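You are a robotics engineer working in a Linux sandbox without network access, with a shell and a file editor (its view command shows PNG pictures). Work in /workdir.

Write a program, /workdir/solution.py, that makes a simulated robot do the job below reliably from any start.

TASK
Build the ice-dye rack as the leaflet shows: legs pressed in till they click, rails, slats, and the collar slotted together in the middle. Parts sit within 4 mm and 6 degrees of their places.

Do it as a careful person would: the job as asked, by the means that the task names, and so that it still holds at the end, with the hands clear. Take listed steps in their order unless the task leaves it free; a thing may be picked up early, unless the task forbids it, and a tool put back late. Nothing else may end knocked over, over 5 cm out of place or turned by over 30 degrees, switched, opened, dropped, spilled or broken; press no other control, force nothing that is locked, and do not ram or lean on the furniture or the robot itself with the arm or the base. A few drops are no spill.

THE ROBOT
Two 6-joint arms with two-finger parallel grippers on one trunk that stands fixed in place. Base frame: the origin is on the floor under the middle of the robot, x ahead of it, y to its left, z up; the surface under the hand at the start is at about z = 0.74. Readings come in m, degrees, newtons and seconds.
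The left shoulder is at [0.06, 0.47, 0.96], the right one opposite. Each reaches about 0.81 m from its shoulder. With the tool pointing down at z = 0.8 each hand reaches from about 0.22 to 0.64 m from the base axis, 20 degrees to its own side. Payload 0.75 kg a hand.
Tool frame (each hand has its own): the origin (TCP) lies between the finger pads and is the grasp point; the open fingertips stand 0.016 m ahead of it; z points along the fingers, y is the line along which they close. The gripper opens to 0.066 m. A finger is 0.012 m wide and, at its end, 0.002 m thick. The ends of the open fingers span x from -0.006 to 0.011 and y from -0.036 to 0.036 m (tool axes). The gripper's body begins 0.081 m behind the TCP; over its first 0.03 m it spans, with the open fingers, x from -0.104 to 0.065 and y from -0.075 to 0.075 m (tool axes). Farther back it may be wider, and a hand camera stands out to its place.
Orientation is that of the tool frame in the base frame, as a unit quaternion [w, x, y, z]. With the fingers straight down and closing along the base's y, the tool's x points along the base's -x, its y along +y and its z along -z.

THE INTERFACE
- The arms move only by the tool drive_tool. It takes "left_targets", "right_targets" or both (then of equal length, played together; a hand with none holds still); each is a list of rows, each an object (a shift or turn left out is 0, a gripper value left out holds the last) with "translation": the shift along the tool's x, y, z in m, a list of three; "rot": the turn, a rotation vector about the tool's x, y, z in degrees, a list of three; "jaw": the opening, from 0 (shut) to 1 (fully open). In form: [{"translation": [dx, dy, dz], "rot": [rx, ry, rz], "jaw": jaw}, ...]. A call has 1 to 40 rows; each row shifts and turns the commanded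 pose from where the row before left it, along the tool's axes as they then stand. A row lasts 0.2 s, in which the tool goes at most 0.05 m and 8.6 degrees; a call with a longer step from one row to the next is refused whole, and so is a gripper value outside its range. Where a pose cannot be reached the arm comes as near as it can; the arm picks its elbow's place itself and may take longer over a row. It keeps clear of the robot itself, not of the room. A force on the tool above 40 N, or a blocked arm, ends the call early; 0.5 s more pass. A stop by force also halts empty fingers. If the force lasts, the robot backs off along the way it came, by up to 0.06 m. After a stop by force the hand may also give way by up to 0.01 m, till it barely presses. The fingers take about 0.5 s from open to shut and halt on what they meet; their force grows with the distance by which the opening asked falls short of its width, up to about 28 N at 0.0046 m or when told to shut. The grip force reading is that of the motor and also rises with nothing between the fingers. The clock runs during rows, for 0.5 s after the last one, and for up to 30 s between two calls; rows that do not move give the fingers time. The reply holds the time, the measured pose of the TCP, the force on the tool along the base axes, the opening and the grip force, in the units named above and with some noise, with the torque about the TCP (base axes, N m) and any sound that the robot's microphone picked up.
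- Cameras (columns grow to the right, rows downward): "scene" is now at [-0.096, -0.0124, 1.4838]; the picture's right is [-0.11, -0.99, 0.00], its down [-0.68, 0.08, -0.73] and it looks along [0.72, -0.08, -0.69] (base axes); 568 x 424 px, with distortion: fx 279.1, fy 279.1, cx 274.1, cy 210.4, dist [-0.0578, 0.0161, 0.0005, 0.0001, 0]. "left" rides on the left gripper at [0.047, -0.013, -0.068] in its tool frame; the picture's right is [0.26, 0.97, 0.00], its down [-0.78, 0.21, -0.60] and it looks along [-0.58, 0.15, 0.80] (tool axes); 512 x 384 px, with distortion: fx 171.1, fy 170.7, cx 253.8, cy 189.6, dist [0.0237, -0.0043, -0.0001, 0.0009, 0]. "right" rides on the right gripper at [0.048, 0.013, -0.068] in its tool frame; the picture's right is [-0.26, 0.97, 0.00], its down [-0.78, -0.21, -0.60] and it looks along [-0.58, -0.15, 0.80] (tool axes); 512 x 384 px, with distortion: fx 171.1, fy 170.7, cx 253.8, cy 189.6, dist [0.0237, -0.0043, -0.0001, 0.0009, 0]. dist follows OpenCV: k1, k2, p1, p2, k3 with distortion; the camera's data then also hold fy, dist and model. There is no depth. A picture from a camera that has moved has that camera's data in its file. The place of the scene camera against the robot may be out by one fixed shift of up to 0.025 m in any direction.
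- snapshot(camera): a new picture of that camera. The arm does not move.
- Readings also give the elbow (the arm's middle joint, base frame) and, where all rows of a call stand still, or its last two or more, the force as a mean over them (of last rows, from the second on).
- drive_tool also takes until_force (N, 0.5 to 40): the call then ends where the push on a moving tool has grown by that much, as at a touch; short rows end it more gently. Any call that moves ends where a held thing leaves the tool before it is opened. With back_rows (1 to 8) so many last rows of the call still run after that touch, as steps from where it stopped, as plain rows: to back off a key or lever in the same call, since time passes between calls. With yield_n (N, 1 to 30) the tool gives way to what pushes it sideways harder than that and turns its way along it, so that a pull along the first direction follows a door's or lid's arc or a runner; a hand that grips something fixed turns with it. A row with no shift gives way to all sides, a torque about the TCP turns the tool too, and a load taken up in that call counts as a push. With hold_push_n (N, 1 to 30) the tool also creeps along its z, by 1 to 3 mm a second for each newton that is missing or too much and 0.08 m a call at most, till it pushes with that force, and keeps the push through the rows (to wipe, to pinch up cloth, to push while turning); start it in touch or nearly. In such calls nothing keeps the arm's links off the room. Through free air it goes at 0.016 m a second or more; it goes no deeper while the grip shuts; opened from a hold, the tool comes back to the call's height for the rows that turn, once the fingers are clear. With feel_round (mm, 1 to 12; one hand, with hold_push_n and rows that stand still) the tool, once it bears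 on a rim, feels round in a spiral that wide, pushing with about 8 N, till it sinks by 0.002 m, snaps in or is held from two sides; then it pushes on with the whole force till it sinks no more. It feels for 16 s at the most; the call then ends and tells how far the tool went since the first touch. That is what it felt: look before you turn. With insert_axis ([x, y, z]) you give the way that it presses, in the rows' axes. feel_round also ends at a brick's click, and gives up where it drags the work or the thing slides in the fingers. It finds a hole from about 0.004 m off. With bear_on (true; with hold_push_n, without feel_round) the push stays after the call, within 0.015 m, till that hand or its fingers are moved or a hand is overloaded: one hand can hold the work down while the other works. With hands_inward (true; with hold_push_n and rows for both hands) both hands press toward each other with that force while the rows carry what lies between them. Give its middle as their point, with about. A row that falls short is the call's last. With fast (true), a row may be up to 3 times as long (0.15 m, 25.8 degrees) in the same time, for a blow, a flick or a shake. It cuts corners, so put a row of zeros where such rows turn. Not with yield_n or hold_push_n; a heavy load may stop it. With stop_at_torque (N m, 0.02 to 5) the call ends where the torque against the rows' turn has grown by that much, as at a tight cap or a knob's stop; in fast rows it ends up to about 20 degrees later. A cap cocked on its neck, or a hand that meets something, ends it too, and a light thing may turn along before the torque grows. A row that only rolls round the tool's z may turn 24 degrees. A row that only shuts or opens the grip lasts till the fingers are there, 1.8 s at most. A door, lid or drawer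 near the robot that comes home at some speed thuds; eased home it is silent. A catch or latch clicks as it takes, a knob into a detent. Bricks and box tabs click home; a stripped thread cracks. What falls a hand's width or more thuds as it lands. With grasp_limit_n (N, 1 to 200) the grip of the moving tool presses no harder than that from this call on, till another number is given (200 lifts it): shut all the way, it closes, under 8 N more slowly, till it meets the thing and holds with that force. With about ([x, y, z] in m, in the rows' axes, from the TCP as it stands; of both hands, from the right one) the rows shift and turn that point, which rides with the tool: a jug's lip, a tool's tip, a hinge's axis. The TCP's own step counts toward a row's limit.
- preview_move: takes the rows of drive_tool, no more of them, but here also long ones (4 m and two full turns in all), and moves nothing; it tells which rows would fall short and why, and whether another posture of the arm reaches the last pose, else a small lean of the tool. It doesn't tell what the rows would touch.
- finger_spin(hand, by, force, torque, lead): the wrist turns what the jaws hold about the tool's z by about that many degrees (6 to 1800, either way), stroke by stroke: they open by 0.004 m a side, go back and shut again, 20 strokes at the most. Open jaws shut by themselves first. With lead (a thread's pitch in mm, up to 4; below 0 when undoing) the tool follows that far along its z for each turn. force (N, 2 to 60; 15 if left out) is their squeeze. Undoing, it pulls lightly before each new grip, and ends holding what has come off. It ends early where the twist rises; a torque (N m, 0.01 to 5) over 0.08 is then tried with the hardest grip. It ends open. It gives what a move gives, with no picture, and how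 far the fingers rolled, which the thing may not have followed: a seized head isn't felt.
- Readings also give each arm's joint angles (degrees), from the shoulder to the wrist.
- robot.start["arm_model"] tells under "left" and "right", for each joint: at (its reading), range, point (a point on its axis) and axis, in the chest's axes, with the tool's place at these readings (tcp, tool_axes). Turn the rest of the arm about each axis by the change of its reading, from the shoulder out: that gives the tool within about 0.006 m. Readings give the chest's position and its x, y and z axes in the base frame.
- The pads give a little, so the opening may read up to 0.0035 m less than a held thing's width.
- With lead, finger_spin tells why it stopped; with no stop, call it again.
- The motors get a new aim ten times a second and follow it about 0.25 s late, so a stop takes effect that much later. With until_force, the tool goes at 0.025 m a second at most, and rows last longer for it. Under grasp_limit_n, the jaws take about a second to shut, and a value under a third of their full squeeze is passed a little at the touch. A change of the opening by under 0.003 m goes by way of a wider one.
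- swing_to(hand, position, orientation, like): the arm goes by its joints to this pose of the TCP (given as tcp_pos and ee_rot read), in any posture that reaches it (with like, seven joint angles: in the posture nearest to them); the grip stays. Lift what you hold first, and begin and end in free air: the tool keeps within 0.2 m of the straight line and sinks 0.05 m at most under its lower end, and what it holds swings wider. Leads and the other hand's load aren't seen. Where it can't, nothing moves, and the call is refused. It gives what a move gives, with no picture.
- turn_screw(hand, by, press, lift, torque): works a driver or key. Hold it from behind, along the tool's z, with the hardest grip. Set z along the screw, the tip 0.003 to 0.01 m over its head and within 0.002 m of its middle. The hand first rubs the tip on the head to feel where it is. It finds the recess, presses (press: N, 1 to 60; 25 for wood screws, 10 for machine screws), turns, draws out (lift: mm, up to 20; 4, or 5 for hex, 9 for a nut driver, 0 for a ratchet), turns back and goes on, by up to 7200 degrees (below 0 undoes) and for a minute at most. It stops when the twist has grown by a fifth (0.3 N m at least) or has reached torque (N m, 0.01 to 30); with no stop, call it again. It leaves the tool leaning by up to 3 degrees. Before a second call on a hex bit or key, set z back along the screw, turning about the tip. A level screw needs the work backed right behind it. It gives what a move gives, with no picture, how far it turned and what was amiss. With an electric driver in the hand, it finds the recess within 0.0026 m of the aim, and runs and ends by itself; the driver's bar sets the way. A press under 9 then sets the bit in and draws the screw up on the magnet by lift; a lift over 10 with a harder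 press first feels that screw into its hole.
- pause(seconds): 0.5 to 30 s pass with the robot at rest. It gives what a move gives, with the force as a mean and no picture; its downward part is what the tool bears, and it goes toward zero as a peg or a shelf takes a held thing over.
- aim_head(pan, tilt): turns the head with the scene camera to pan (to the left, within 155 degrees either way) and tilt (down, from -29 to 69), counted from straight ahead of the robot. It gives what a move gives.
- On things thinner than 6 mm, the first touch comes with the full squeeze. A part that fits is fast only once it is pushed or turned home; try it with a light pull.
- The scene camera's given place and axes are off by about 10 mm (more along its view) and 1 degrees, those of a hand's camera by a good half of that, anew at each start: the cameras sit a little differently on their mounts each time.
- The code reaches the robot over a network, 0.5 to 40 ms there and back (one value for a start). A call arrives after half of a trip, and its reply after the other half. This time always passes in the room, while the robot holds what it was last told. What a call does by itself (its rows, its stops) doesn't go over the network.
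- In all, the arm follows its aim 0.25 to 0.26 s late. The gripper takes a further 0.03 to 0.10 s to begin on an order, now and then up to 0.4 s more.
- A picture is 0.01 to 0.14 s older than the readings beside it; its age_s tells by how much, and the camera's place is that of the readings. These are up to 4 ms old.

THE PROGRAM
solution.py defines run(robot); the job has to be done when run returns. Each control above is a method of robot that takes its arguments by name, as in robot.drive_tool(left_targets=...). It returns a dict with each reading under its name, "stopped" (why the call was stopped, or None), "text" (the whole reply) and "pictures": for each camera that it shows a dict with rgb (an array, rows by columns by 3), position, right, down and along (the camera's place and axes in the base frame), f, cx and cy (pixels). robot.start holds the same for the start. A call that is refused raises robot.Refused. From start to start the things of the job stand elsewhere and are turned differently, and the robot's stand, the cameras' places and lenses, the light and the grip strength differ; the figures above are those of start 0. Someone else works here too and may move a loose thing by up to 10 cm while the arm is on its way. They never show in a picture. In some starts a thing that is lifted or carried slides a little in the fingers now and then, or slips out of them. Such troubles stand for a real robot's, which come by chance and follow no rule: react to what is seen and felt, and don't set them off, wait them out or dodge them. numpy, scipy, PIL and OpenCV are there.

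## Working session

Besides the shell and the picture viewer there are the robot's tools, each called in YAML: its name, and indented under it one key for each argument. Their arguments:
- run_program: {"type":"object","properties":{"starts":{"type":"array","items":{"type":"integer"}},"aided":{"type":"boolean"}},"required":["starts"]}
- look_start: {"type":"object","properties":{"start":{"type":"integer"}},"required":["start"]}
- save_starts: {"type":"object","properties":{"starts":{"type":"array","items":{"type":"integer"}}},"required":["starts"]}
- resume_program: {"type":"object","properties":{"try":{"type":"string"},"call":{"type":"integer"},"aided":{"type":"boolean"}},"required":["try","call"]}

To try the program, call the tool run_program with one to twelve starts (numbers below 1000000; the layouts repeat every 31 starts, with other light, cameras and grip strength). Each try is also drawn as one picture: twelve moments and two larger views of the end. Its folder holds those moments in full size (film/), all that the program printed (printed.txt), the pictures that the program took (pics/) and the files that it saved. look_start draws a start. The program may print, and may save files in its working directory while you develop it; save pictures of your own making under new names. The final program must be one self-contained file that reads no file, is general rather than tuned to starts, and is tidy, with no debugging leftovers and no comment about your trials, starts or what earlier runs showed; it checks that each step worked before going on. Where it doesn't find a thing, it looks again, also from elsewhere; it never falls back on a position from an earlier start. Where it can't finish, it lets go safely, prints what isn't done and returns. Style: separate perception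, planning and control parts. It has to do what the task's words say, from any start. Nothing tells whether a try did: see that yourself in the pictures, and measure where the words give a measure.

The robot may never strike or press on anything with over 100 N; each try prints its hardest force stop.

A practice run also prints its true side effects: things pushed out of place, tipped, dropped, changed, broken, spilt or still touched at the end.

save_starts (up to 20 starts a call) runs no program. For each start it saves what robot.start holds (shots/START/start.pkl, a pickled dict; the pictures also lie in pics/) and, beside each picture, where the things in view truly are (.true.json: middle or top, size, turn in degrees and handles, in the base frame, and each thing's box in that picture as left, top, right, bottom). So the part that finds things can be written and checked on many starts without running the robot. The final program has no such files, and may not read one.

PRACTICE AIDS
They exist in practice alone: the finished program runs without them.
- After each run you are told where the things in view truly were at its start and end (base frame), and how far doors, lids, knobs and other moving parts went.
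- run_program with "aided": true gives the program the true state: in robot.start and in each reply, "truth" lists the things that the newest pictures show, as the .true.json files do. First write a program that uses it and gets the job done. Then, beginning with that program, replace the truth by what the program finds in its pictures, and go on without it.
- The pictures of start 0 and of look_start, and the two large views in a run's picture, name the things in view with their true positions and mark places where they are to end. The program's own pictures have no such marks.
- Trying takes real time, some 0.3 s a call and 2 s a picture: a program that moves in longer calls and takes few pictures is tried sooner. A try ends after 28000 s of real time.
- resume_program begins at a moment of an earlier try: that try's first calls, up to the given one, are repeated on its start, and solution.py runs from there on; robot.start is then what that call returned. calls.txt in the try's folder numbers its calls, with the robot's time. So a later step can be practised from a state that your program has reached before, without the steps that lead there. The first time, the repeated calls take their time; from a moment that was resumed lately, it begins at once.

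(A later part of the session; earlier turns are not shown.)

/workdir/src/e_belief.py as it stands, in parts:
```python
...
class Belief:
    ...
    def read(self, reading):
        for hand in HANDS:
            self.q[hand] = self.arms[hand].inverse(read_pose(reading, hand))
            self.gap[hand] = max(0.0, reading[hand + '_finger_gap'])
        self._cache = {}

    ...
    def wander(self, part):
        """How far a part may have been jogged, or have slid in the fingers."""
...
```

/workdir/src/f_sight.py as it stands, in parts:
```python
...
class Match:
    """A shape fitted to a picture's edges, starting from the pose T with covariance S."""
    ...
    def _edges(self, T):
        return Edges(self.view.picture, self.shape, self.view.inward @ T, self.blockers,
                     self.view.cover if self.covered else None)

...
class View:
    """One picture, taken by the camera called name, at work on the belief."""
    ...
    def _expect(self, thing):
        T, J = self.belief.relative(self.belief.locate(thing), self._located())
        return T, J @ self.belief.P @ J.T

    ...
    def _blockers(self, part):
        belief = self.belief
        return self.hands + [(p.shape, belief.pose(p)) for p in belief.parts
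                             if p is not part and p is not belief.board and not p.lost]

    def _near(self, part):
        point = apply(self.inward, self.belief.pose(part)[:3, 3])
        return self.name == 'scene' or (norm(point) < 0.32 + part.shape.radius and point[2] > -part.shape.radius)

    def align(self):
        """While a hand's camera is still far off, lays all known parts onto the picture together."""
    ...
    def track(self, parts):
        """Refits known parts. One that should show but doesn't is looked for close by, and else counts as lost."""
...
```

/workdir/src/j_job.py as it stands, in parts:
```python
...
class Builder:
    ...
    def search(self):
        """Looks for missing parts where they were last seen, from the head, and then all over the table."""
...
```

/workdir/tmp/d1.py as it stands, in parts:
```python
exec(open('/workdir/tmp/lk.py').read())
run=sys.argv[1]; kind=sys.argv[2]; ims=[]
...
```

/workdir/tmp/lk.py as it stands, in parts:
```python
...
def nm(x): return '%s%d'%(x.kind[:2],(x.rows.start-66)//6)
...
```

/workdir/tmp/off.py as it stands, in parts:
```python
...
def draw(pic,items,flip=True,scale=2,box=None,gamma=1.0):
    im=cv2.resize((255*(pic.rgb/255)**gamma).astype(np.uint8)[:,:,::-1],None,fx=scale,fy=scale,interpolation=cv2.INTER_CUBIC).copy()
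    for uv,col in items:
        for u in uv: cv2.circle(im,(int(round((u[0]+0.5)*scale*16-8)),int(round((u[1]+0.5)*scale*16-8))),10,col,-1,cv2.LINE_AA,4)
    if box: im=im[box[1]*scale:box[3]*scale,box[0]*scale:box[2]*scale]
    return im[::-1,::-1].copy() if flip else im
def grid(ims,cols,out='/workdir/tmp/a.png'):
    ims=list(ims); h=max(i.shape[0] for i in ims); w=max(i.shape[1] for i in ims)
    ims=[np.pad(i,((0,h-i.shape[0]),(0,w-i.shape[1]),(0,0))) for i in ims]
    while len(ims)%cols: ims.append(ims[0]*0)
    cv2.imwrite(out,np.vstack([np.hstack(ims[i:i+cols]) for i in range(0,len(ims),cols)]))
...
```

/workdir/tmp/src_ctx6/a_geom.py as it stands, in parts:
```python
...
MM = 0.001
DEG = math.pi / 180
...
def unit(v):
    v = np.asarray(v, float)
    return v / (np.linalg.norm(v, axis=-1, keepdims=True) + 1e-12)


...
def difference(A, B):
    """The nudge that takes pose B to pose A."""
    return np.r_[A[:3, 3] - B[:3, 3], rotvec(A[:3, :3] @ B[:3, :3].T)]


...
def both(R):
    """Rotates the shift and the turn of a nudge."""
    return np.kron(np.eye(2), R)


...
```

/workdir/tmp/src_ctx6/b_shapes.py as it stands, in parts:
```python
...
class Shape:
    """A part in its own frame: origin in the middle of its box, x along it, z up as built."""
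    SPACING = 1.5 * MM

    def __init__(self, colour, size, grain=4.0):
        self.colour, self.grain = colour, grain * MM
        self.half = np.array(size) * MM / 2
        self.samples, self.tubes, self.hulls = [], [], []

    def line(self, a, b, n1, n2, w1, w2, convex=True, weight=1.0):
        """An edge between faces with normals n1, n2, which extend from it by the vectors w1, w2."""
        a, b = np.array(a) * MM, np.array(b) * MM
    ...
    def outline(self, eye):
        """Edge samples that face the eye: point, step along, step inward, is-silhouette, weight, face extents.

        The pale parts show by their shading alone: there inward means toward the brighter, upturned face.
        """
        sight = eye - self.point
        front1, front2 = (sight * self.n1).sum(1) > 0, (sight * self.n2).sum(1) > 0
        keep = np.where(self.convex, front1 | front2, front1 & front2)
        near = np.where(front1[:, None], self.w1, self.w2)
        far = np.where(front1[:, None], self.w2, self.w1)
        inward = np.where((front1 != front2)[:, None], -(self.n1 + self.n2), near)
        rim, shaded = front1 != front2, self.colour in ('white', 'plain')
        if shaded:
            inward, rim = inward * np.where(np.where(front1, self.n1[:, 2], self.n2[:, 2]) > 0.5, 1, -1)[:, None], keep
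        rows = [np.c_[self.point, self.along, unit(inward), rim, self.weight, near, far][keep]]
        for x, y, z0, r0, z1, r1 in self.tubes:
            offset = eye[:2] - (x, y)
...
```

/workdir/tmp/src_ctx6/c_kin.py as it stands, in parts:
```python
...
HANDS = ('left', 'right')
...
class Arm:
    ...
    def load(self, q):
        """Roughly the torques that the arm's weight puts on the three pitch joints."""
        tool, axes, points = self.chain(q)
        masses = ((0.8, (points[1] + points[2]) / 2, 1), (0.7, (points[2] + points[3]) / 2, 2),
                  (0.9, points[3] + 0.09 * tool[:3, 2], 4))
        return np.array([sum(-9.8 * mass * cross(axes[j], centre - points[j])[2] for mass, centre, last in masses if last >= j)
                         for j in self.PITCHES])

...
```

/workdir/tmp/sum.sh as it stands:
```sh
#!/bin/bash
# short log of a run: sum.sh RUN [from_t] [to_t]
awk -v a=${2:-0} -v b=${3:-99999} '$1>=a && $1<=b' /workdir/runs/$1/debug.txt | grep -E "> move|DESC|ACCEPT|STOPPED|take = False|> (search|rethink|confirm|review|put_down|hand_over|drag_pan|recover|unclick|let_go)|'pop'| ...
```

```bash
cd /workdir; cat > tmp/tr.py <<'EOF'
# truth of parts in the pan's frame over a range of looks (only changes are shown).  usage: tr.py RUN prefix,prefix N0 N1
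import sys,pickle,numpy as np,math,re
np.set_printoptions(precision=1,suppress=True,linewidth=200)
KIND={'drip pan':'pa','notched rail':'ra','rack slat':'sl','rack leg':'le','long collar wall':'lo','short collar wall':'sh'}
run,kinds,a,b=sys.argv[1],sys.argv[2].split(','),int(sys.argv[3]),int(sys.argv[4])
times={int(m[2]):float(m[1]) for m in re.finditer(r'^\s*(\S+)\s+\d+\s+look (\d+)',open(f'/workdir/runs/{run}/debug.txt').read(),re.M)}
pan=None; seen=[]
for n in range(1,b+1):
    try: tr=pickle.load(open(f'/workdir/runs/{run}/looks/{n:03d}.pkl','rb'))[5]
    except FileNotFoundError: break
    tr=tr['things'] if isinstance(tr,dict) else tr
    if n==a and len(sys.argv)>5: print(tr[0])
    for t in tr:
        if t['name']=='drip pan': pan=t
    if n<a: continue
    th=math.radians(pan['turn_deg'] if 'turn_deg' in pan else pan['yaw_deg']); R=np.array([[math.cos(th),math.sin(th),0],[-math.sin(th),math.cos(th),0],[0,0,1]]); out=[]
    for t in tr:
        k=KIND.get(t['name'])
        if k in kinds:
            key=[x for x in t if 'turn' in x or 'yaw' in x][0]; c=np.array(t['centre']); sig=np.r_[c*1000,t[key],t.get('tilt_deg',0)]
            if any(np.abs(sig-s).max()<1.1 for s in seen): continue
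            seen.append(sig); p=R@(c-pan['centre'])*1000 if k!='pa' else c*1000
            out.append('%s%s y%.1f t%s'%(k,p,(t[key]-(k!='pa')*math.degrees(th)+45)%180-45,t.get('tilt_deg','-')))
    if out: print(n,times.get(n),' '.join(out))
EOF
python3 - <<'EOF'
import pickle
tr=pickle.load(open('/workdir/runs/017_start35/looks/100.pkl','rb'))[5]
print(type(tr)); print((tr if isinstance(tr,list) else tr['things'])[0])
EOF
grep -n " look " runs/017_start35/debug.txt | awk '$2>465 && $2<665' | cut -c1-190 | sed -E 's/^[0-9]+: *//; s/ +/ /g'
```

```text
<class 'list'>
{'name': 'drip pan', 'centre': [0.437, 0.011, 0.761], 'size': [0.27, 0.2, 0.024], 'yaw': -89.0, 'tilt': 0, 'foot_top_z': [0.749, 0.773]}
473.6 33 look 82 right pa1:0.81/0.4 d[ 0.5 0.3 -0.1] [0. 0.1 0. ] lo4:0.80/1.0 d[ 0.1 -0.4 -0.1] [-0.3 0.2 0.2] sl13:0.92/0.7 sl11:0.95/0.6 sl14:0.97/0.9 sl12:0.96/0.8 sl10:0.
476.8 33 look 83 right lo5:0.77/0.8 d[0.5 0.9 2. ] [-0.2 -0.1 -0.1] sh8:0.89/0.7 sh7:0.87/0.8
478.6 33 look 84 right lo5:0.89/0.8 d[-0.1 0.1 -0.2] [ 0.1 -0.1 0.1] sh8:0.88/0.6 sh7:0.83/0.5
491.2 33 look 85 right pa1:0.62/0.1 d[ 2.3 1. -1.1] [0. 0. 0.] lo5:0.91/0.4 d[ 0.4 -0.1 -1.2] [ 0.6 -0. 0.1] sl13:0.94/0.3 sl11:0.89/0.5 sl10:0.93/0.2 sl14:0.90/0.5 sl12:0.97/
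492.5 33 look 86 right pa1:0.93/0.1 d[-0.1 -0.3 0. ] [0. 0. 0.] sl11:0.91/0.5 d[-0.1 -0.2 0. ] [0.1 0.2 0. ] sl14:0.97/0.4 sl12:0.88/0.5 ra2:0.87/0.3
500.2 33 look 87 right pa1:0.73/0.1 d[-0.1 -0.1 -0. ] [ 0. -0. -0.1] lo5:0.93/0.8 d[ 0.6 -0. -0.2] [ 0.2 0.1 -0. ] lo4:0.95/0.7 sl13:0.93/0.3 sl11:0.76/0.7 sl10:0.92/0.6 sl12:
506.1 34 look 88 left bo0:0.93/0.4 d[-0.1 -0.7 0.1] [ 0.1 -0. 0.1] pa1:0.81/0.6 d[ 0. -1.4 0.1] [ 0.1 -0. 0.2] ra2:0.78/0.6 ra3:0.41/0.3 bad lo4:0.79/0.8 lo5:0.93/0.9 sl10:0.
512.1 34 look 89 right bo0:0.88/0.4 d[0.5 1. 0.4] [-0.2 0. 0.1] pa1:0.84/0.6 d[0.4 1.1 0.4] [-0.2 0. 0.1] ra2:0.81/0.5 ra3:0.40/0.4 bad lo4:0.85/0.8 lo5:0.96/0.8 sl10:0.94/0.
515.3 34 look 90 right sh8:0.95/0.6 d[ 3.6 -5.6 2.1] [ 6.2 -3.8 -7.9] pa1:0.55/0.8 d[ 0.5 -1.3 0.3] [ 0.1 0.1 -0. ] sh7:0.93/0.6
522.8 34 look 91 right sh8:0.98/0.6 d[-1.6 -3.7 -0.4] [ 5.7 -5.2 -5.2]
524.2 34 look 92 right sh8:0.86/0.8 d[-0.6 -0.4 -2.2] [-0.2 0.7 0.3] sh7:0.88/0.1
534.6 34 look 93 right pa1:0.53/0.1 d[1.4 0.5 0. ] [-0. 0. 0.1] sh8:0.38/0.6 bad d[0. 0. 0.] [-0. -0. -0.] lo4:0.84/0.7 lo5:0.89/0.1 sl11:0.89/0.3 sl10:0.94/0.3
536.0 34 look 94 right pa1:0.65/0.2 d[-0.3 -0.2 -0.5] [ 0.1 -0. 0.1] lo5:0.86/0.2 d[-0.3 -0.1 -0.5] [-0. -0.1 0.1] lo4:0.85/0.6 sl10:0.91/0.3
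545.9 35 look 95 right pa1:0.56/0.1 d[ 0.3 -0.1 0.4] [-0. 0. -0.1] sh8:0.38/0.6 bad d[0. 0. 0.] [0. 0. 0.] lo5:0.91/0.1 lo4:0.87/0.7 sl11:0.85/0.3 sl12:0.64/0.1
547.1 35 look 96 right pa1:0.64/0.2 d[-0.2 0.3 0.1] [ 0. -0. -0.] lo5:0.86/0.2 d[-0.2 0.5 0.1] [ 0.1 -0.1 -0.1] lo4:0.87/0.6 sl10:0.92/0.3
560.2 35 look 97 right pa1:0.67/0.2 d[0. 0.1 0.1] [-0.2 0. -0.3] sh8:0.80/0.5 d[-0.5 -0.3 3. ] [ 0.5 -0.4 -0.4] lo5:0.91/0.2 lo4:0.84/0.9 sl11:0.94/0.3 sl12:0.92/0.3 sl14:0.94
564.2 35 look 98 right sh7:0.94/0.9 d[ 0.1 -0.6 -0.2] [0. 0. 0.]
565.6 35 look 99 right sh7:0.88/0.9 d[0.1 0.2 0.3] [-0.1 -0.1 -0. ]
574.7 35 look 100 right pa1:0.55/0.0 d[ 0.1 -0.1 0.1] [ 0.2 0.1 -0. ] sh7:0.44/0.5 bad d[0. 0. 0.] [ 0. -0. 0.] lo5:0.81/0.3 lo4:0.79/0.7 sl13:0.63/0.3 sl12:0.97/0.5 sl11:0.76/
575.9 35 look 101 right pa1:0.59/0.0 d[-0.2 0.2 -0.1] [-0.1 -0. 0.1] lo4:0.92/0.6 d[ 1.5 0.3 -1.7] [-0.7 0.2 -0.8] lo5:0.87/0.3 sl13:0.69/0.3 sl12:0.97/0.4 sl11:0.70/0.4
593.5 36 look 102 right pa1:0.73/0.2 d[ 0.1 -0.3 -0.3] [ 0.1 -0.1 0.2] sh7:0.90/0.7 d[ 0.9 -1.7 -0.2] [ 5.9 -0.7 -1.4] lo4:0.85/0.7 lo5:0.79/0.4 sl12:0.97/0.4 sl13:0.29/0.3 bad s
596.0 36 look 103 right bo0:0.93/0.4 d[ 0. -0.1 -0.2] [-0. -0. -0.1] pa1:0.85/0.5 d[ 0.2 -0.5 -0.2] [-0. -0. -0.] ra2:0.83/0.3 ra3:0.58/0.2 bad lo4:0.79/0.8 lo5:0.88/0.3 sh7:0
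602.3 36 look 104 left bo0:0.89/0.4 d[ 0.7 0.5 -0.7] [-0.1 -0.1 -0. ] pa1:0.73/0.4 d[ 0.8 0.6 -0.7] [-0.1 -0.1 0. ] ra2:0.62/0.3 ra3:0.67/0.3 lo4:0.79/0.8 lo5:0.78/0.8 sh7:0.84/
605.0 37 look 105 left bo0:0.91/0.4 d[ 0.1 -0.2 1. ] [-0.1 0.1 -0. ] pa1:0.83/0.5 d[-0.1 -0.3 1. ] [-0.1 0.1 -0. ] ra2:0.80/0.5 ra3:0.51/0.2 bad lo4:0.83/0.7 lo5:0.80/0.7 sh7:0.
611.0 37 look 106 right bo0:0.88/0.4 d[0.3 0.2 0.2] [-0.1 0. 0. ] pa1:0.80/0.6 d[0.3 0.1 0.1] [-0.1 0. 0. ] ra2:0.82/0.5 ra3:0.50/0.3 bad lo4:0.74/0.6 lo5:0.88/0.6 sh7:0.82/0.
616.5 37 look 107 left sh8:0.88/0.8 d[0.4 0.9 3.2] [-3.4 -2.3 0.4] pa1:0.76/0.3 d[ 0.3 -0.7 -0.3] [ 0.1 -0. 0.1] lo4:0.89/0.5 lo5:0.73/0.8 sl14:0.89/0.7 sl10:0.51/0.4 bad sl12:0
618.3 38 look 108 left sh8:0.75/0.8 d[ 0.3 1.5 -2.9] [-5. 2.8 -0.4] pa1:0.73/0.2 d[ 0. -0. 0.2] [-0. 0. -0.1] lo5:0.80/0.6 lo4:0.66/0.4 sl14:0.67/0.4 sl12:0.96/0.5 sl10:0.
626.0 38 look 109 left pa1:0.79/0.3 d[0.6 0.3 0.7] [-0.1 0.1 0.1] sh8:0.61/0.5 bad d[-0.4 0.2 1.2] [ 0.2 -1.4 0.1] lo4:0.93/0.6 lo5:0.66/0.7 sl14:0.92/0.7 sl12:0.96/0.7 sh7:0
627.3 38 look 110 left pa1:0.74/0.3 d[-0.4 -0.3 -0.3] [ 0. -0. -0.] lo5:0.63/0.7 d[-0.4 -0.9 0.6] [ 0. -0.1 -0.1] lo4:0.87/0.5 sl14:0.90/0.7 sl12:0.96/0.6 sl11:0.73/0.6
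648.1 38 look 111 left pa1:0.75/0.3 d[-0.8 0.4 -0.1] [-0. -0. -0.1] sh8:0.81/0.8 d[ 1. 2.1 -0.1] [-3.6 -0.5 -1.2] lo5:0.76/0.8 lo4:0.89/0.5 sl12:0.95/0.6 sl14:0.88/0.7 sl11:0
652.3 38 look 112 left bo0:0.90/0.4 d[ 0.8 0.2 -0.9] [-0.1 -0.1 -0. ] pa1:0.71/0.4 d[ 0.7 -0. -0.9] [-0.1 -0.1 0.1] ra2:0.71/0.3 ra3:0.67/0.4 lo4:0.69/0.8 lo5:0.76/0.8 sh7:0.8
655.1 39 look 113 left bo0:0.82/0.4 d[-0. -0.7 0.7] [0.1 0. 0.1] pa1:0.81/0.6 d[-0.1 -0.9 0.6] [0.1 0.1 0.1] ra2:0.70/0.8 ra3:0.81/0.3 lo4:0.80/0.5 lo5:0.85/0.8 sh7:0.77/0.7 sh
656.5 39 look 114 left bo0:0.89/0.4 d[ 0.1 0.1 -0.2] [-0. -0. -0.] pa1:0.85/0.5 d[ 0. 0.1 -0.1] [-0. -0. -0.] ra2:0.76/0.4 ra3:0.45/0.1 bad lo4:0.85/0.6 lo5:0.81/0.5 sh7:0.91/0.
662.4 39 look 115 right bo0:0.92/0.4 d[-0.3 0.4 -0.3] [-0.1 -0.1 0.1] pa1:0.77/0.4 d[-0.2 0.4 -0.3] [-0.1 -0.1 0.1] ra2:0.66/0.5 ra3:0.79/0.3 lo4:0.93/0.6 lo5:0.78/0.5 sh7:0.89
664.0 39 look 116 right bo0:0.91/0.4 d[ 0.4 -0.4 0.2] [0. 0. 0.] pa1:0.85/0.5 d[ 0.4 -0.5 0.2] [0. 0. 0.1] ra2:0.62/0.4 ra3:0.45/0.3 bad lo4:0.85/0.7 lo5:0.77/0.4 sh7:0.65/0.7 
```

```bash
cd /workdir; sed -i "s/pan\['turn_deg'\] if 'turn_deg' in pan else pan\['yaw_deg'\]/pan['yaw']/; s/tilt_deg/tilt/g" tmp/tr.py; python3 tmp/tr.py 017_start35 lo,sh,pa 82 125; cat tmp/lk.py; S=2 python3 tmp/lk.py 017_start35 90 92 93 100 102 103
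```

```text
82 473.6 pa[437.  11. 761.] y91.0 t0 lo[ 317.  -114.6    8. ] y11.0 t0 sh[361.1 116.7   8. ] y72.0 t0 lo[-0.2 44.  95. ] y0.0 t0 sh[369.5 -31.5   8. ] y-1.0 t0
85 491.2 lo[  0.2 -46.  142. ] y0.0 t1
86 492.5 lo[  0.2 -47.  114. ] y1.0 t1
87 500.2 lo[  1.2 -46.   95. ] y0.0 t0
93 534.6 sh[-66.   -1.8 182. ] y91.0 t0
94 536.0 sh[-66.1  -2.8 146. ] y91.0 t1
95 545.9 sh[-65.   -1.9 178. ] y91.0 t1
96 547.1 sh[-65.   -1.9 144. ] y91.0 t1
97 560.2 lo[ -0.8 -48.   95. ] y3.0 t0 lo[-2.2 43.  95. ] y2.0 t0 sh[-67.1  -4.8  95. ] y90.0 t0
100 574.7 sh[ 67.   -1.2 180. ] y91.0 t0
101 575.9 sh[ 66.   -0.2 155. ] y91.0 t0
102 593.5 sh[65.  -0.1 95. ] y90.0 t1
109 626.0 lo[ -1.9 -50.   95. ] y1.0 t0 sh[63.  -2.1 95. ] y91.0 t2 sh[-67.1  -5.8 182. ] y91.0 t1
110 627.3 sh[-68.1  -5.8 155. ] y89.0 t2
111 648.1 lo[  0.2 -47.   96. ] y0.0 t4 lo[-1.2 45.  96. ] y0.0 t5 sh[-65.1  -2.9 108. ] y89.0 t10
121 692.6 lo[-126.5  -83.8   60. ] y1.0 t39 sh[-74.7 -36.7 101. ] y90.0 t39 lo[-125.9    8.2   60. ] y1.0 t39 sh[-188.8  -42.7   59. ] y90.0 t1
122 699.0 lo[-145.5  -84.5   54. ] y2.0 t33 sh[-89.7 -37.4  90. ] y90.0 t36 lo[-144.9    7.5   54. ] y1.0 t33 sh[-208.7  -39.4   37. ] y92.0 t12
# usage: lk.py RUNDIR N [N...]  replays looks and draws overlays.  env: S scale, BOX=x0,y0,x1,y1, PRE=1 (before update), G gamma, RAW=1
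exec(open('/workdir/tmp/off.py').read())
def load(run,n):
    start=pickle.load(open(f'/workdir/runs/{run}/looks/start.pkl','rb'))
    st,camera,data,idx,search,truth=pickle.load(open(f'/workdir/runs/{run}/looks/{n:03d}.pkl','rb'))
    b=Belief(start); e,P,parts,q,gap,seen=st
    b.errors,b.P,b.q,b.gap,b.seen_at=e,P,q,gap,seen
    for p,d in zip(b.parts,parts):
        d=dict(d); d['parent']=b.parts[d['parent']] if isinstance(d['parent'],int) else d['parent']
        if d['seat']:
            s=Seat.__new__(Seat); vars(s).update(d['seat']); d['seat']=s
        vars(p).update(d)
    b._cache={}
    data=dict(data,rgb=cv2.imdecode(data['rgb'],1))
    return b,camera,data,[b.parts[i] for i in idx],search,truth
def nm(x): return '%s%d'%(x.kind[:2],(x.rows.start-66)//6)
def replay(run,n):
    b,camera,data,parts,search,truth=load(run,n)
    v=View(b,camera,data)
    if not os.environ.get('PRE'):
        if camera in HANDS: v.align()
        v.track(parts)
        for k in search: v.detect(k)
    return b,v,truth
if __name__=='__main__' and sys.argv[0].endswith('lk.py'):
    ims=[]; box=os.environ.get('BOX'); box=box and [int(x) for x in box.split(',')]
    for n in map(int,sys.argv[2:]):
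        b,v,truth=replay(sys.argv[1],n)
        print(n,v.name,' '.join('%s:%.2f/%.1f%s'%(nm(p),m.score,m.seen,'' if m.good else '!') for p,m in v.matches.items()))
        S=int(os.environ.get('S',2)); G=float(os.environ.get('G',1))
        if os.environ.get('RAW'): ims.append(draw(v.picture,[],flip=v.name!='scene',scale=S,box=box,gamma=G))
        ims.append(overlay(v,S,box,G))
    grid(ims,int(os.environ.get('C',2)))
90 right sh8:0.95/0.6 pa1:0.55/0.8 sh7:0.93/0.6
92 right sh8:0.86/0.8 sh7:0.88/0.1
93 right pa1:0.53/0.1 sh8:0.38/0.6! lo4:0.84/0.7 lo5:0.89/0.1 sl11:0.89/0.3 sl10:0.94/0.3
100 right pa1:0.55/0.0 sh7:0.44/0.5! lo5:0.81/0.3 lo4:0.79/0.7 sl13:0.63/0.3 sl12:0.97/0.5 sl11:0.76/0.5
102 right pa1:0.73/0.2 sh7:0.90/0.7 lo4:0.85/0.7 lo5:0.79/0.4 sl12:0.97/0.4 sl13:0.29/0.3! sl11:0.69/0.4
103 right bo0:0.93/0.4 pa1:0.85/0.5 ra2:0.83/0.3 ra3:0.58/0.2! lo4:0.79/0.8 lo5:0.88/0.3 sh7:0.88/0.8 sh8:0.70/0.3 sl11:0.95/0.3 sl12:0.93/0.3 sl13:0.64/0.4 sl14:0.94/0.3 le17:0.69/0.3
```

View /workdir/tmp/a.png

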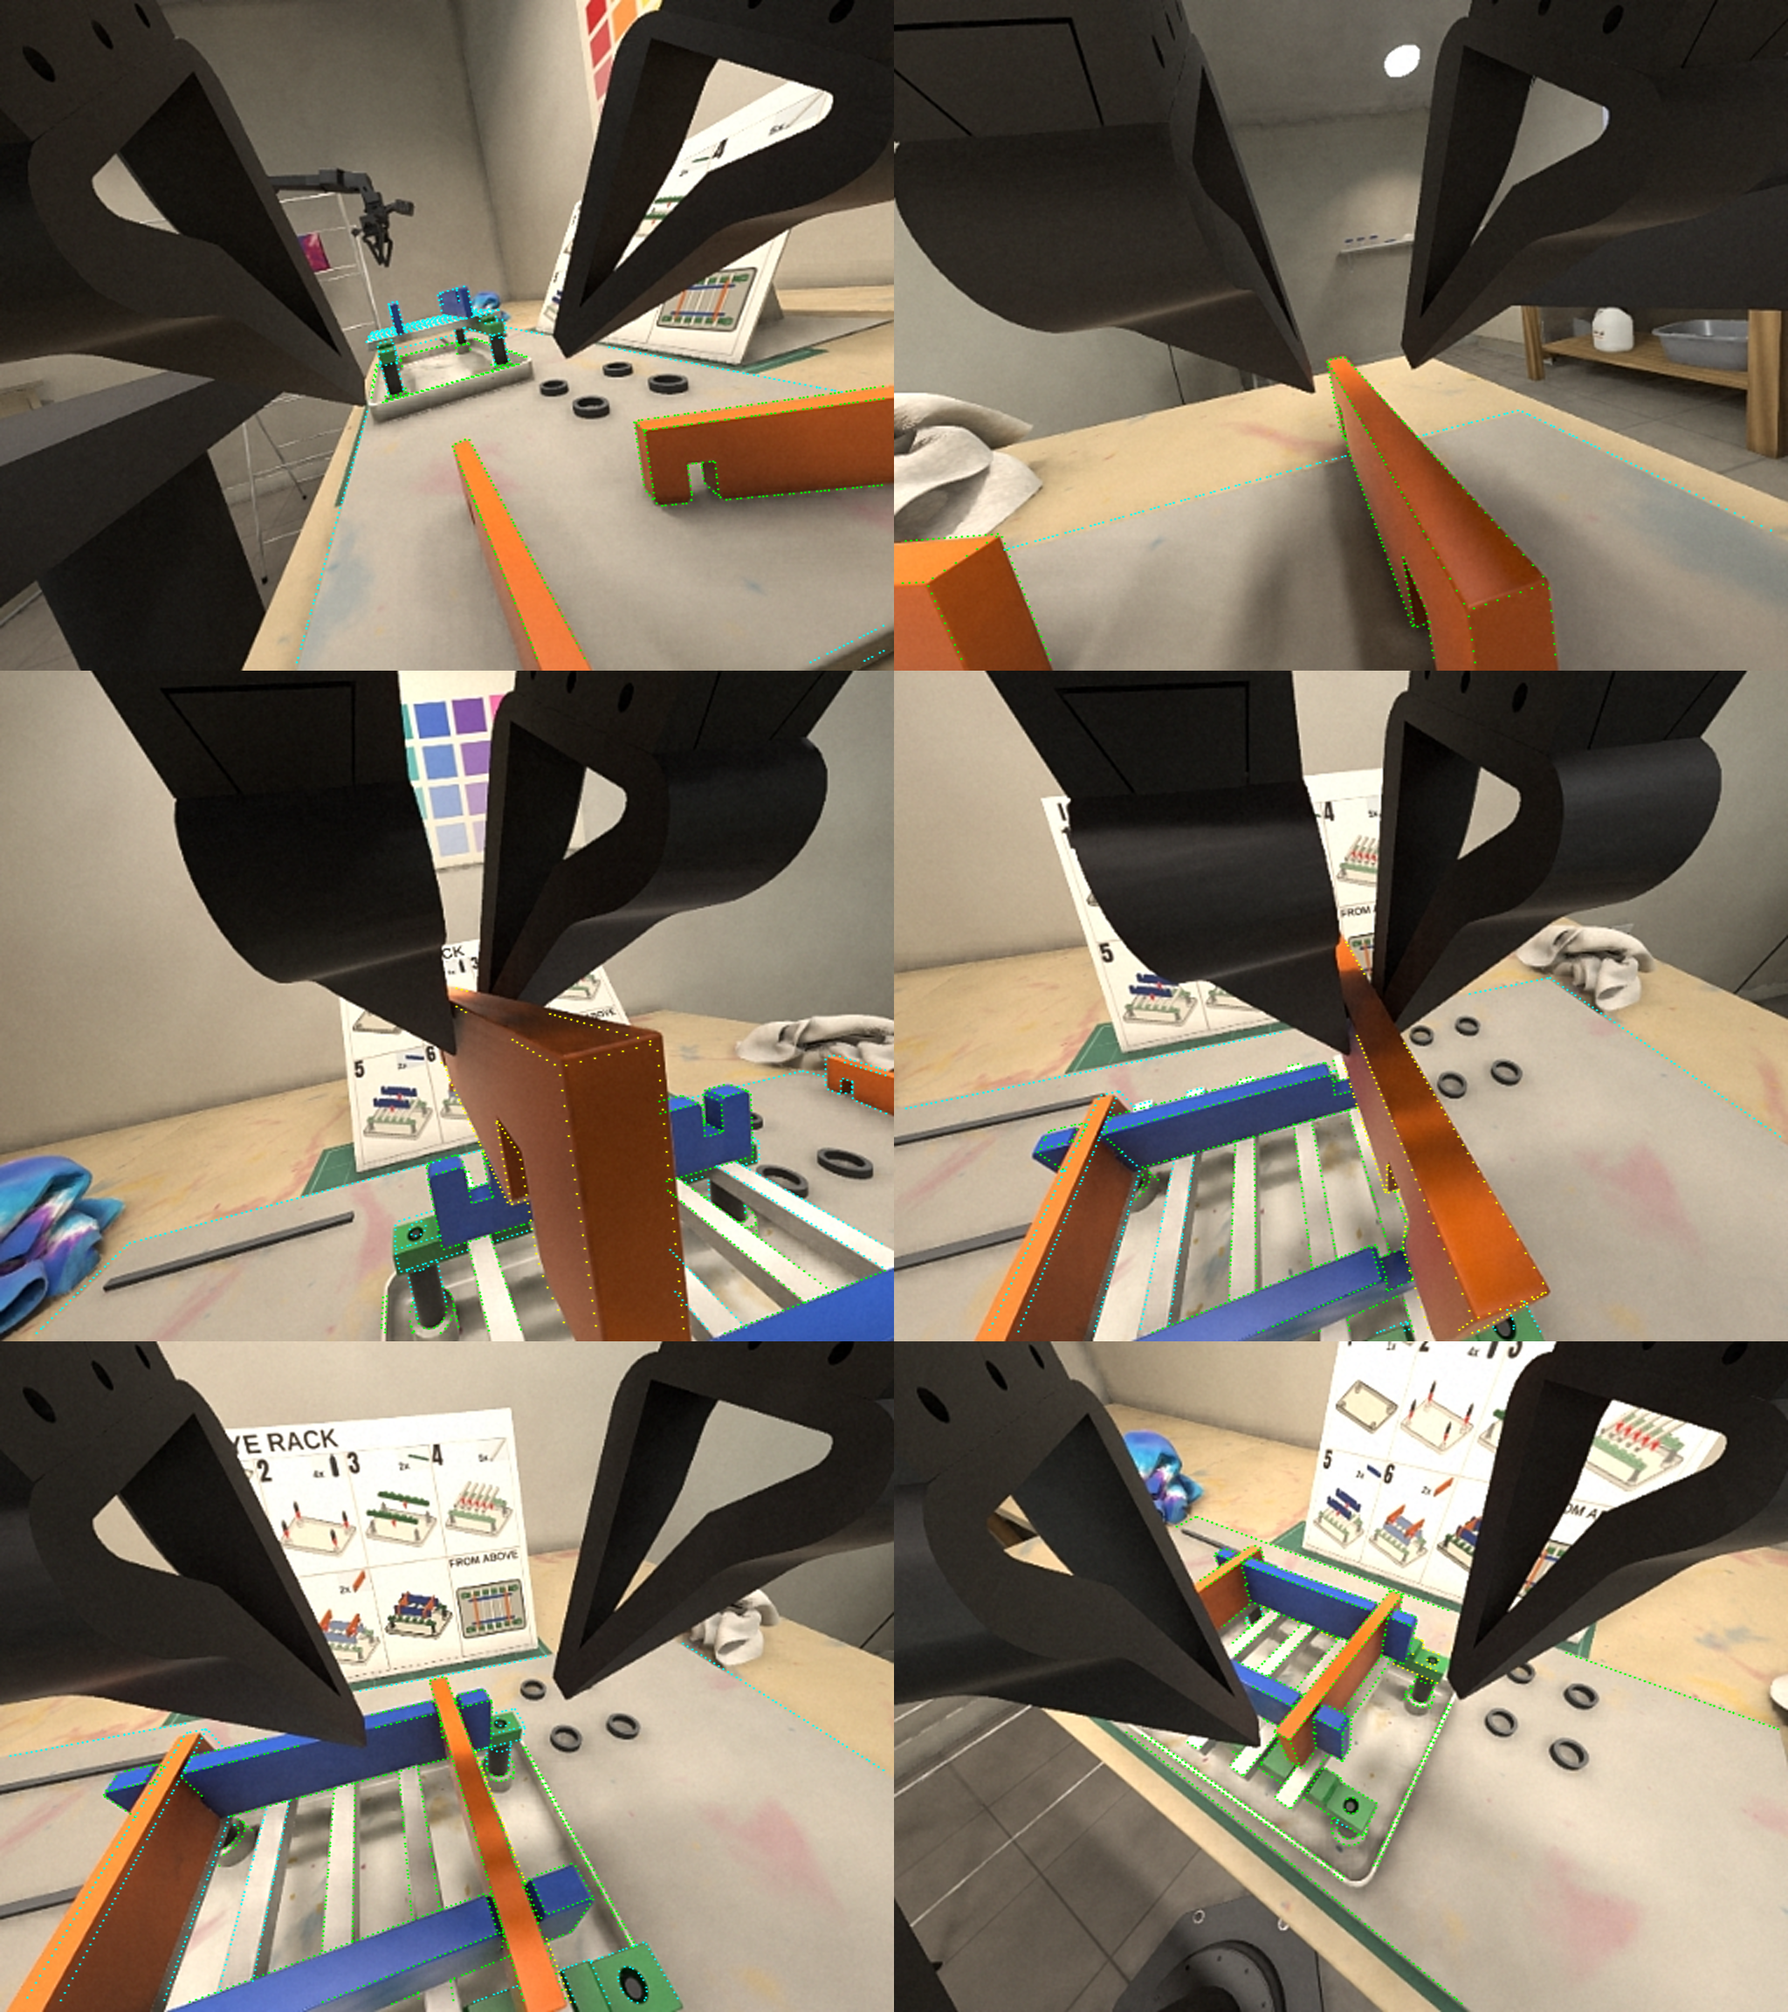

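```bash
cd /workdir; cat > tmp/m1.py <<'EOF'
# details of the tight and wide match of one part. usage: m1.py RUN partname N...
exec(open('/workdir/tmp/lk.py').read().split("if __name__")[0])
ims=[]
for a in sys.argv[2:]:
    n,pn=a.split(':'); b,camera,data,parts,search,truth=load(sys.argv[1],int(n)); v=View(b,camera,data); v.align()
    part=next(p for p in b.parts if nm(p)==pn); v.track(parts[:parts.index(part)])
    T,S=v._expect(part)
    print(a,'prior sd',np.sqrt(np.diag(both(T[:3,:3]).T@S@both(T[:3,:3])))/np.r_[[MM]*3,[DEG]*3])
    for lab,SS in (('tight',S),('wide',S+b.wander(part))):
        m=Match(v,part.shape,T,SS,v._blockers(part)); d=both(T[:3,:3]).T@difference(m.pose,T)
        e=m._edges(m.pose); off,q=e.search(2)
        print('  ',lab,'score %.2f bal %.2f surprise %.1f'%(m.score,m.balance,m.surprise),d[:3]*1000,d[3:]/DEG,'rim n',e.rim.sum(),'lowq %.2f'%(q[e.rim]<.2).mean(),'far %.2f'%((np.abs(off)>.9)&(q>=.2))[e.rim].mean())
        c=e.uv.mean(0).astype(int); x,y=np.clip(c-(80,110),0,(512-160,384-220))
        if lab=='tight' or os.environ.get('W'): ims.append(draw(v.picture,[(e.uv[q<.2],(255,0,255)),(e.uv[(q>=.2)&(abs(off)<.9)],(0,255,0)),(e.uv[(q>=.2)&(abs(off)>=.9)],(0,255,255))],True,3,(x,y,x+160,y+220),0.8))
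grid(ims,4)
EOF
python3 tmp/m1.py 017_start35 90:sh8 93:sh8 100:sh7 102:sh7
```

```text
90:sh8 prior sd [0.72 0.68 0.67 0.27 0.25 0.19]
   tight score 0.54 bal 0.51 surprise 2.2 [-0.75 -1.08 -0.84] [-0.05  0.13  0.03] rim n 153 lowq 0.37 far 0.06
   wide score 0.95 bal 0.96 surprise 3.1 [-1.2  -5.36 -4.29] [-10.    -3.8    1.01] rim n 151 lowq 0.00 far 0.01
93:sh8 prior sd [2.1  0.29 1.9  0.44 2.67 0.45]
   tight score 0.38 bal 0.36 surprise 1.4 [ 0.25 -0.12  0.31] [-0.27 -0.57  0.6 ] rim n 126 lowq 0.55 far 0.06
   wide score 0.39 bal 0.33 surprise 1.1 [0.8  0.24 1.62] [ 0.67  0.5  -0.21] rim n 119 lowq 0.56 far 0.07
100:sh7 prior sd [2.07 0.28 1.88 0.52 2.67 0.35]
   tight score 0.44 bal 0.36 surprise 2.2 [-0.12 -0.21  1.24] [-0.11  1.46  0.66] rim n 138 lowq 0.34 far 0.17
   wide score 0.46 bal 0.45 surprise 0.7 [0.16 0.12 0.31] [-0.02  0.37  0.28] rim n 136 lowq 0.46 far 0.02
102:sh7 prior sd [3.21 1.65 0.57 1.01 0.5  1.32]
   tight score 0.90 bal 0.91 surprise 6.3 [ 0.68  1.37 -0.38] [6.12 0.74 0.07] rim n 179 lowq 0.00 far 0.08
   wide score 0.88 bal 0.76 surprise 2.1 [-2.53  2.07 -4.93] [5.97 2.72 0.3 ] rim n 170 lowq 0.02 far 0.09
```

View /workdir/tmp/a.png

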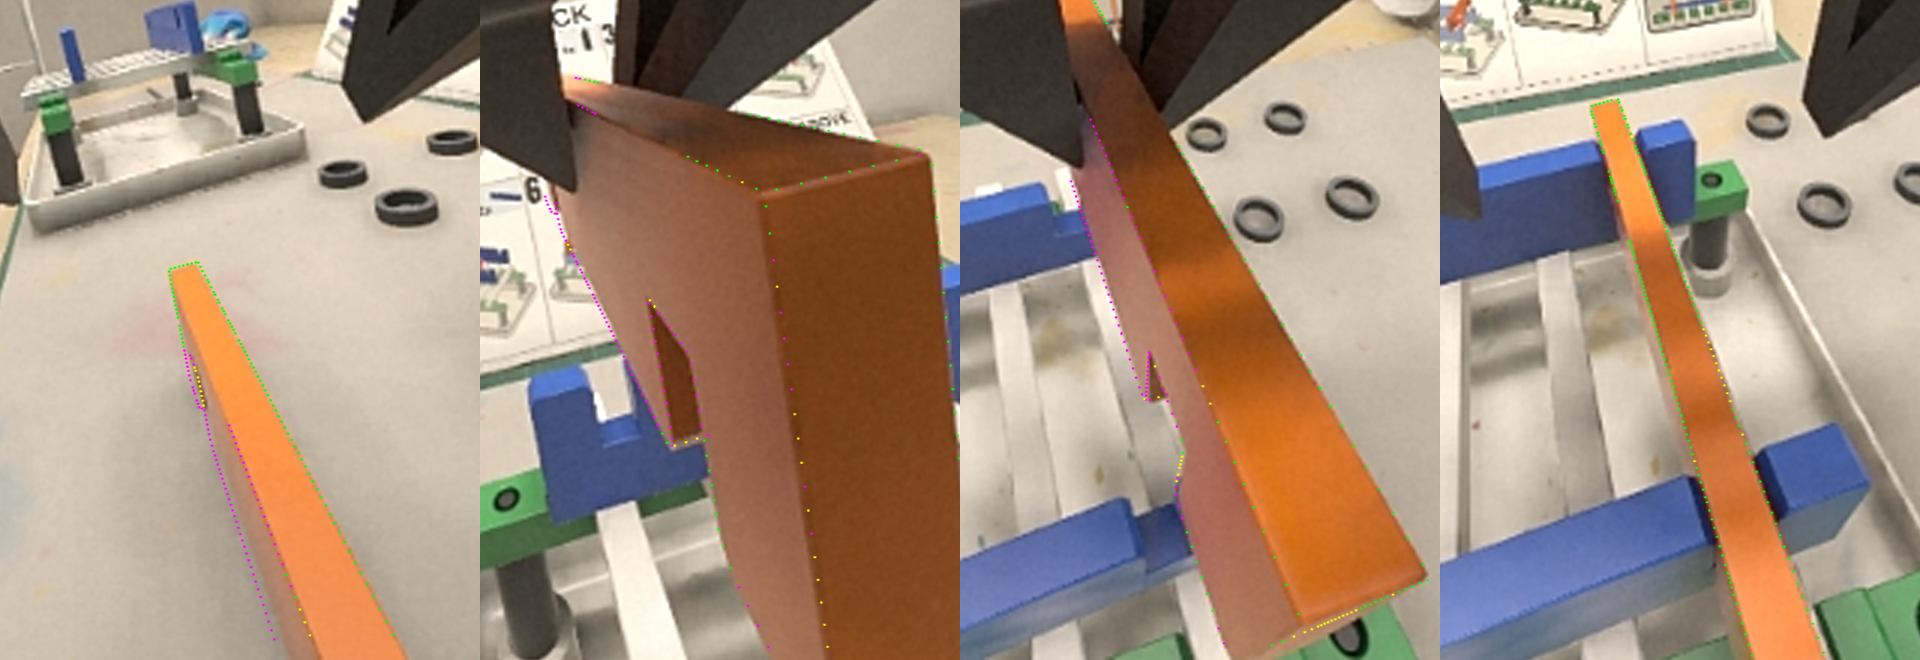

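```bash
cd /workdir; python3 - <<'EOF'
p='src/b_shapes.py'; s=open(p).read()
s=s.replace('''        The pale parts show by their shading alone: there inward means toward the brighter, upturned face.
        """
        sight = eye - self.point
        front1, front2 = (sight * self.n1).sum(1) > 0, (sight * self.n2).sum(1) > 0
''','''        The pale parts show by their shading alone: there inward means toward the brighter, upturned face.
        The glossy coloured ones lose their colour on faces seen at a glancing angle, so those count as turned away.
        """
        sight, glancing = unit(eye - self.point), self.GLANCING * (self.colour in ('green', 'blue', 'orange'))
        front1, front2 = (sight * self.n1).sum(1) > glancing, (sight * self.n2).sum(1) > glancing
''').replace("    SPACING = 1.5 * MM\n","    SPACING, GLANCING = 1.5 * MM, 0.2\n")
open(p,'w').write(s)
EOF
cat > tmp/m2.py <<'EOF'
exec(open('/workdir/tmp/lk.py').read().split("if __name__")[0])
res=collections.defaultdict(list)
for run in sys.argv[1:]:
  for n in range(1,131):
    try: b,camera,data,parts,search,truth=load(run,n)
    except FileNotFoundError: break
    if run.endswith('35') and n>102: break
    ps=[p for p in parts[:4] if p.kind in('rail','long wall','short wall') and not p.lost]
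    if not ps or n<8: continue
    v=View(b,camera,data)
    for p in ps:
        if not v._near(p): continue
        T,S=v._expect(p); row=[]
        for g in (0,.12,.17,.22,.28):
            Shape.GLANCING=g; m=Match(v,p.shape,T,S,v._blockers(p)); row.append((m.score,getattr(m,'surprise',0)))
        if m.seen>0.3: res[p.kind,'held' if p.parent in HANDS else 'rest'].append(row)
for k,r in sorted(res.items()):
    r=np.array(r); print(k,len(r),'mean',r[...,0].mean(0),'p10',np.percentile(r[...,0],10,axis=0),'surp',r[...,1].mean(0))
EOF
(python3 tmp/m2.py 017_start35 017_start40 > tmp/r1.txt & python3 tmp/m2.py 017_start41 017_start43 > tmp/r2.txt; wait); cat tmp/r1.txt tmp/r2.txt; tmp/sum.sh 017_start43 | grep -v "ACCEPT? le"
```

```text
('long wall', 'held') 3 mean [0.88 0.88 0.83 0.93 0.93] p10 [0.83 0.83 0.76 0.9  0.91] surp [1.81 2.   2.34 1.94 1.73]
('long wall', 'rest') 57 mean [0.87 0.89 0.89 0.89 0.88] p10 [0.81 0.83 0.83 0.83 0.82] surp [1.59 1.63 1.63 1.65 1.66]
('rail', 'held') 4 mean [0.73 0.73 0.75 0.78 0.79] p10 [0.67 0.68 0.7  0.75 0.75] surp [0.81 1.01 1.14 1.21 1.21]
('rail', 'rest') 94 mean [0.81 0.82 0.82 0.82 0.82] p10 [0.7  0.75 0.73 0.77 0.77] surp [1.32 1.34 1.34 1.33 1.31]
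('short wall', 'held') 5 mean [0.52 0.57 0.7  0.85 0.89] p10 [0.39 0.44 0.55 0.79 0.85] surp [1.39 1.17 1.4  1.29 1.02]
('short wall', 'rest') 29 mean [0.77 0.85 0.86 0.86 0.86] p10 [0.51 0.81 0.83 0.83 0.81] surp [2.63 2.12 2.12 2.05 2.08]
('long wall', 'held') 2 mean [0.83 0.82 0.83 0.83 0.82] p10 [0.79 0.8  0.82 0.82 0.81] surp [1.99 1.81 1.79 1.74 1.74]
('long wall', 'rest') 32 mean [0.86 0.89 0.89 0.9  0.9 ] p10 [0.71 0.82 0.82 0.83 0.84] surp [1.45 1.39 1.42 1.42 1.43]
('rail', 'held') 8 mean [0.82 0.81 0.81 0.81 0.81] p10 [0.8  0.75 0.77 0.77 0.77] surp [1.22 1.22 1.26 1.27 1.27]
('rail', 'rest') 122 mean [0.8  0.79 0.79 0.79 0.79] p10 [0.73 0.73 0.72 0.72 0.72] surp [1.56 1.57 1.57 1.59 1.58]
('short wall', 'held') 3 mean [0.66 0.72 0.72 0.72 0.72] p10 [0.5  0.44 0.44 0.44 0.44] surp [2.64 1.88 1.88 1.87 1.82]
('short wall', 'rest') 17 mean [0.78 0.85 0.89 0.9  0.9 ] p10 [0.56 0.71 0.83 0.85 0.85] surp [1.84 1.66 1.7  1.64 1.57]
33 > search
33 MOVE c0.6 sh8 r 0 -> r 0 seat(short wall 406 -380)
48 > search
49 STOPPED stopped in row 2 (right hand): the held thing left the tool; the commanded pose is now the measured
49 > recover
54 > search
57 MOVE c0.1 ra2 l 0 -> l 0 seat(rail 370 268)
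80 > drag_pan plan c1.5 pa1 r -15 -> r -15 seat(pan 431 -20)
103 MOVE c0.3 le19 r -30 -> r -30 seat(leg 105 68)
127 D True h 0.9 beside 2.8 ['snap']
131 MOVE c0.9 le17 r -45 -> r -45 seat(leg 105 -68)
156 D True h 0.3 beside 1.9 ['snap']
160 MOVE c0.0 le18 r 0 -> r 0 seat(leg -105 68)
184 D True h 0.2 beside 0.9 ['snap']
188 MOVE c0.4 le20 r -30 -> r -30 seat(leg -105 -68)
212 D True h 0.2 beside 1.2 ['snap']
215 > review 3
224 MOVE c0.8 ra3 l 30 -> l 30 seat(rail 0 -68)
251 D False h 13.0 beside 5.4 []
263 D False h 13.5 beside 6.2 []
275 D False h 13.3 beside 5.2 []
285 D True h 2.0 beside 3.5 []
290 ACCEPT? ra3 [-0.1 -0.6 -0. ] 0.6 mm 0.1 deg
290 MOVE c0.2 ra2 l 15 -> l 15 seat(rail 0 68)
319 D True h 1.9 beside 1.7 []
323 ACCEPT? ra2 [-0.3 -0.  -0. ] 0.3 mm 0.5 deg
323 > review 4
336 MOVE c3.0 sl12 l -30 HANDOVER -> r 30 seat(slat -72 0)
348 > hand_over sl12 plan c2.5 sl12 l -30 HANDOVER -> r 30 seat(slat -72 0)
393 D True h 0.4 beside 2.7 []
396 ACCEPT? sl12 [-0.6 -2.4 -0. ] 2.5 mm 0.2 deg
396 MOVE c1.5 sl13 l -30 -> l -30 seat(slat -36 0)
423 D False h 10.4 beside 3.2 []
434 D False h 10.7 beside 5.1 []
445 D False h 10.5 beside 2.5 []
456 D False h 10.8 beside 4.5 []
466 D False h 10.7 beside 4.7 []
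477 D False h 10.4 beside 3.8 []
487 D False h 10.5 beside 3.5 []
488 > put_down sl13
500 MOVE c1.3 sl13 l 30 -> l 30 seat(slat -36 0)
512 < take = False
512 MOVE c1.6 sl13 l -45 -> l -45 seat(slat -36 0)
525 < take = False
525 MOVE c1.5 sl13 l -30 -> l -30 seat(slat -36 0)
546 D True h 3.9 beside 9.6 []
551 ACCEPT? sl13 [-0.8 -6.3 -0.1] 6.3 mm 0.3 deg
551 > confirm sl13 seat(slat -36 0) 0.4
557 MOVE c0.7 sl13 r 0 -> r 0 seat(slat -36 0)
578 D True h -0.6 beside 1.1 []
582 ACCEPT? sl13 [-0.6 -0.1 -0. ] 0.6 mm 0.4 deg
582 MOVE c1.1 sl10 l -15 -> l -15 seat(slat 0 0)
607 D False h 7.8 beside 7.2 []
620 D True h 1.5 beside 6.8 []
624 ACCEPT? sl10 [-0.8 -9.3 -0. ] 9.3 mm 0.1 deg
624 > confirm sl10 seat(slat 0 0) 0.4
631 MOVE c0.7 sl10 r -15 -> r -15 seat(slat 0 0)
652 D True h -0.5 beside 2.3 []
655 ACCEPT? sl10 [-0.6 -2.7 -0. ] 2.7 mm 0.3 deg
655 MOVE c0.5 sl11 l -15 -> l -15 seat(slat 36 0)
680 D True h 4.2 beside 3.8 []
684 ACCEPT? sl11 [-0.6 -3.   0. ] 3.1 mm 0.0 deg
684 > confirm sl11 seat(slat 36 0) 0.4
687 MOVE c0.9 sl11 l -30 -> l -30 seat(slat 36 0)
707 D True h 1.1 beside 4.2 []
711 ACCEPT? sl11 [-0.4 -3.3 -0. ] 3.3 mm 0.3 deg
711 > confirm sl11 seat(slat 36 0) 0.4
714 MOVE c0.4 sl14 l -15 -> l -15 seat(slat 72 0)
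733 D True h 2.4 beside 3.9 []
738 ACCEPT? sl14 [-0.5 -3.5 -0. ] 3.5 mm 0.2 deg
738 > confirm sl14 seat(slat 72 0) 0.4
740 MOVE c0.7 sl14 l -15 -> l -15 seat(slat 72 0)
762 D True h 1.4 beside 3.1 []
767 ACCEPT? sl14 [-0.8 -2.8 -0. ] 2.9 mm 0.1 deg
767 > review 5
779 MOVE c0.3 lo5 r -15 -> r -15 seat(long wall 0 -46)
806 D True h 2.2 beside 1.1 []
809 ACCEPT? lo5 [ 0.5 -0.4 -0. ] 0.6 mm 0.2 deg
809 MOVE c0.1 lo4 r 0 -> r 0 seat(long wall 0 46)
841 D True h 3.5 beside 0.7 []
845 ACCEPT? lo4 [-0.4 -0.9  0.2] 1.1 mm 0.3 deg
845 > review 6
853 MOVE c1.0 sh7 r 45 -> r 45 seat(short wall 66 0)
887 D True h 1.4 beside 1.6 []
891 ACCEPT? sh7 [-0.3 -3.9 -0.1] 4.0 mm 1.3 deg
891 > confirm sh7 seat(short wall 66 0) 0.4
899 MOVE c0.1 sh7 l -15 -> l -15 seat(short wall 66 0)
909 < take = False
909 MOVE c0.3 sh7 l -30 -> l -30 seat(short wall 66 0)
930 D False h 26.4 beside 3.5 []
943 D False h 15.4 beside 4.8 []
959 D False h 23.7 beside 4.3 []
981 D True h 8.0 beside 5.5 []
986 ACCEPT? sh7 [ 0.8 -6.1 -0. ] 6.1 mm 3.3 deg
986 > confirm sh7 seat(short wall 66 0) 0.4
989 TIME CAP
```

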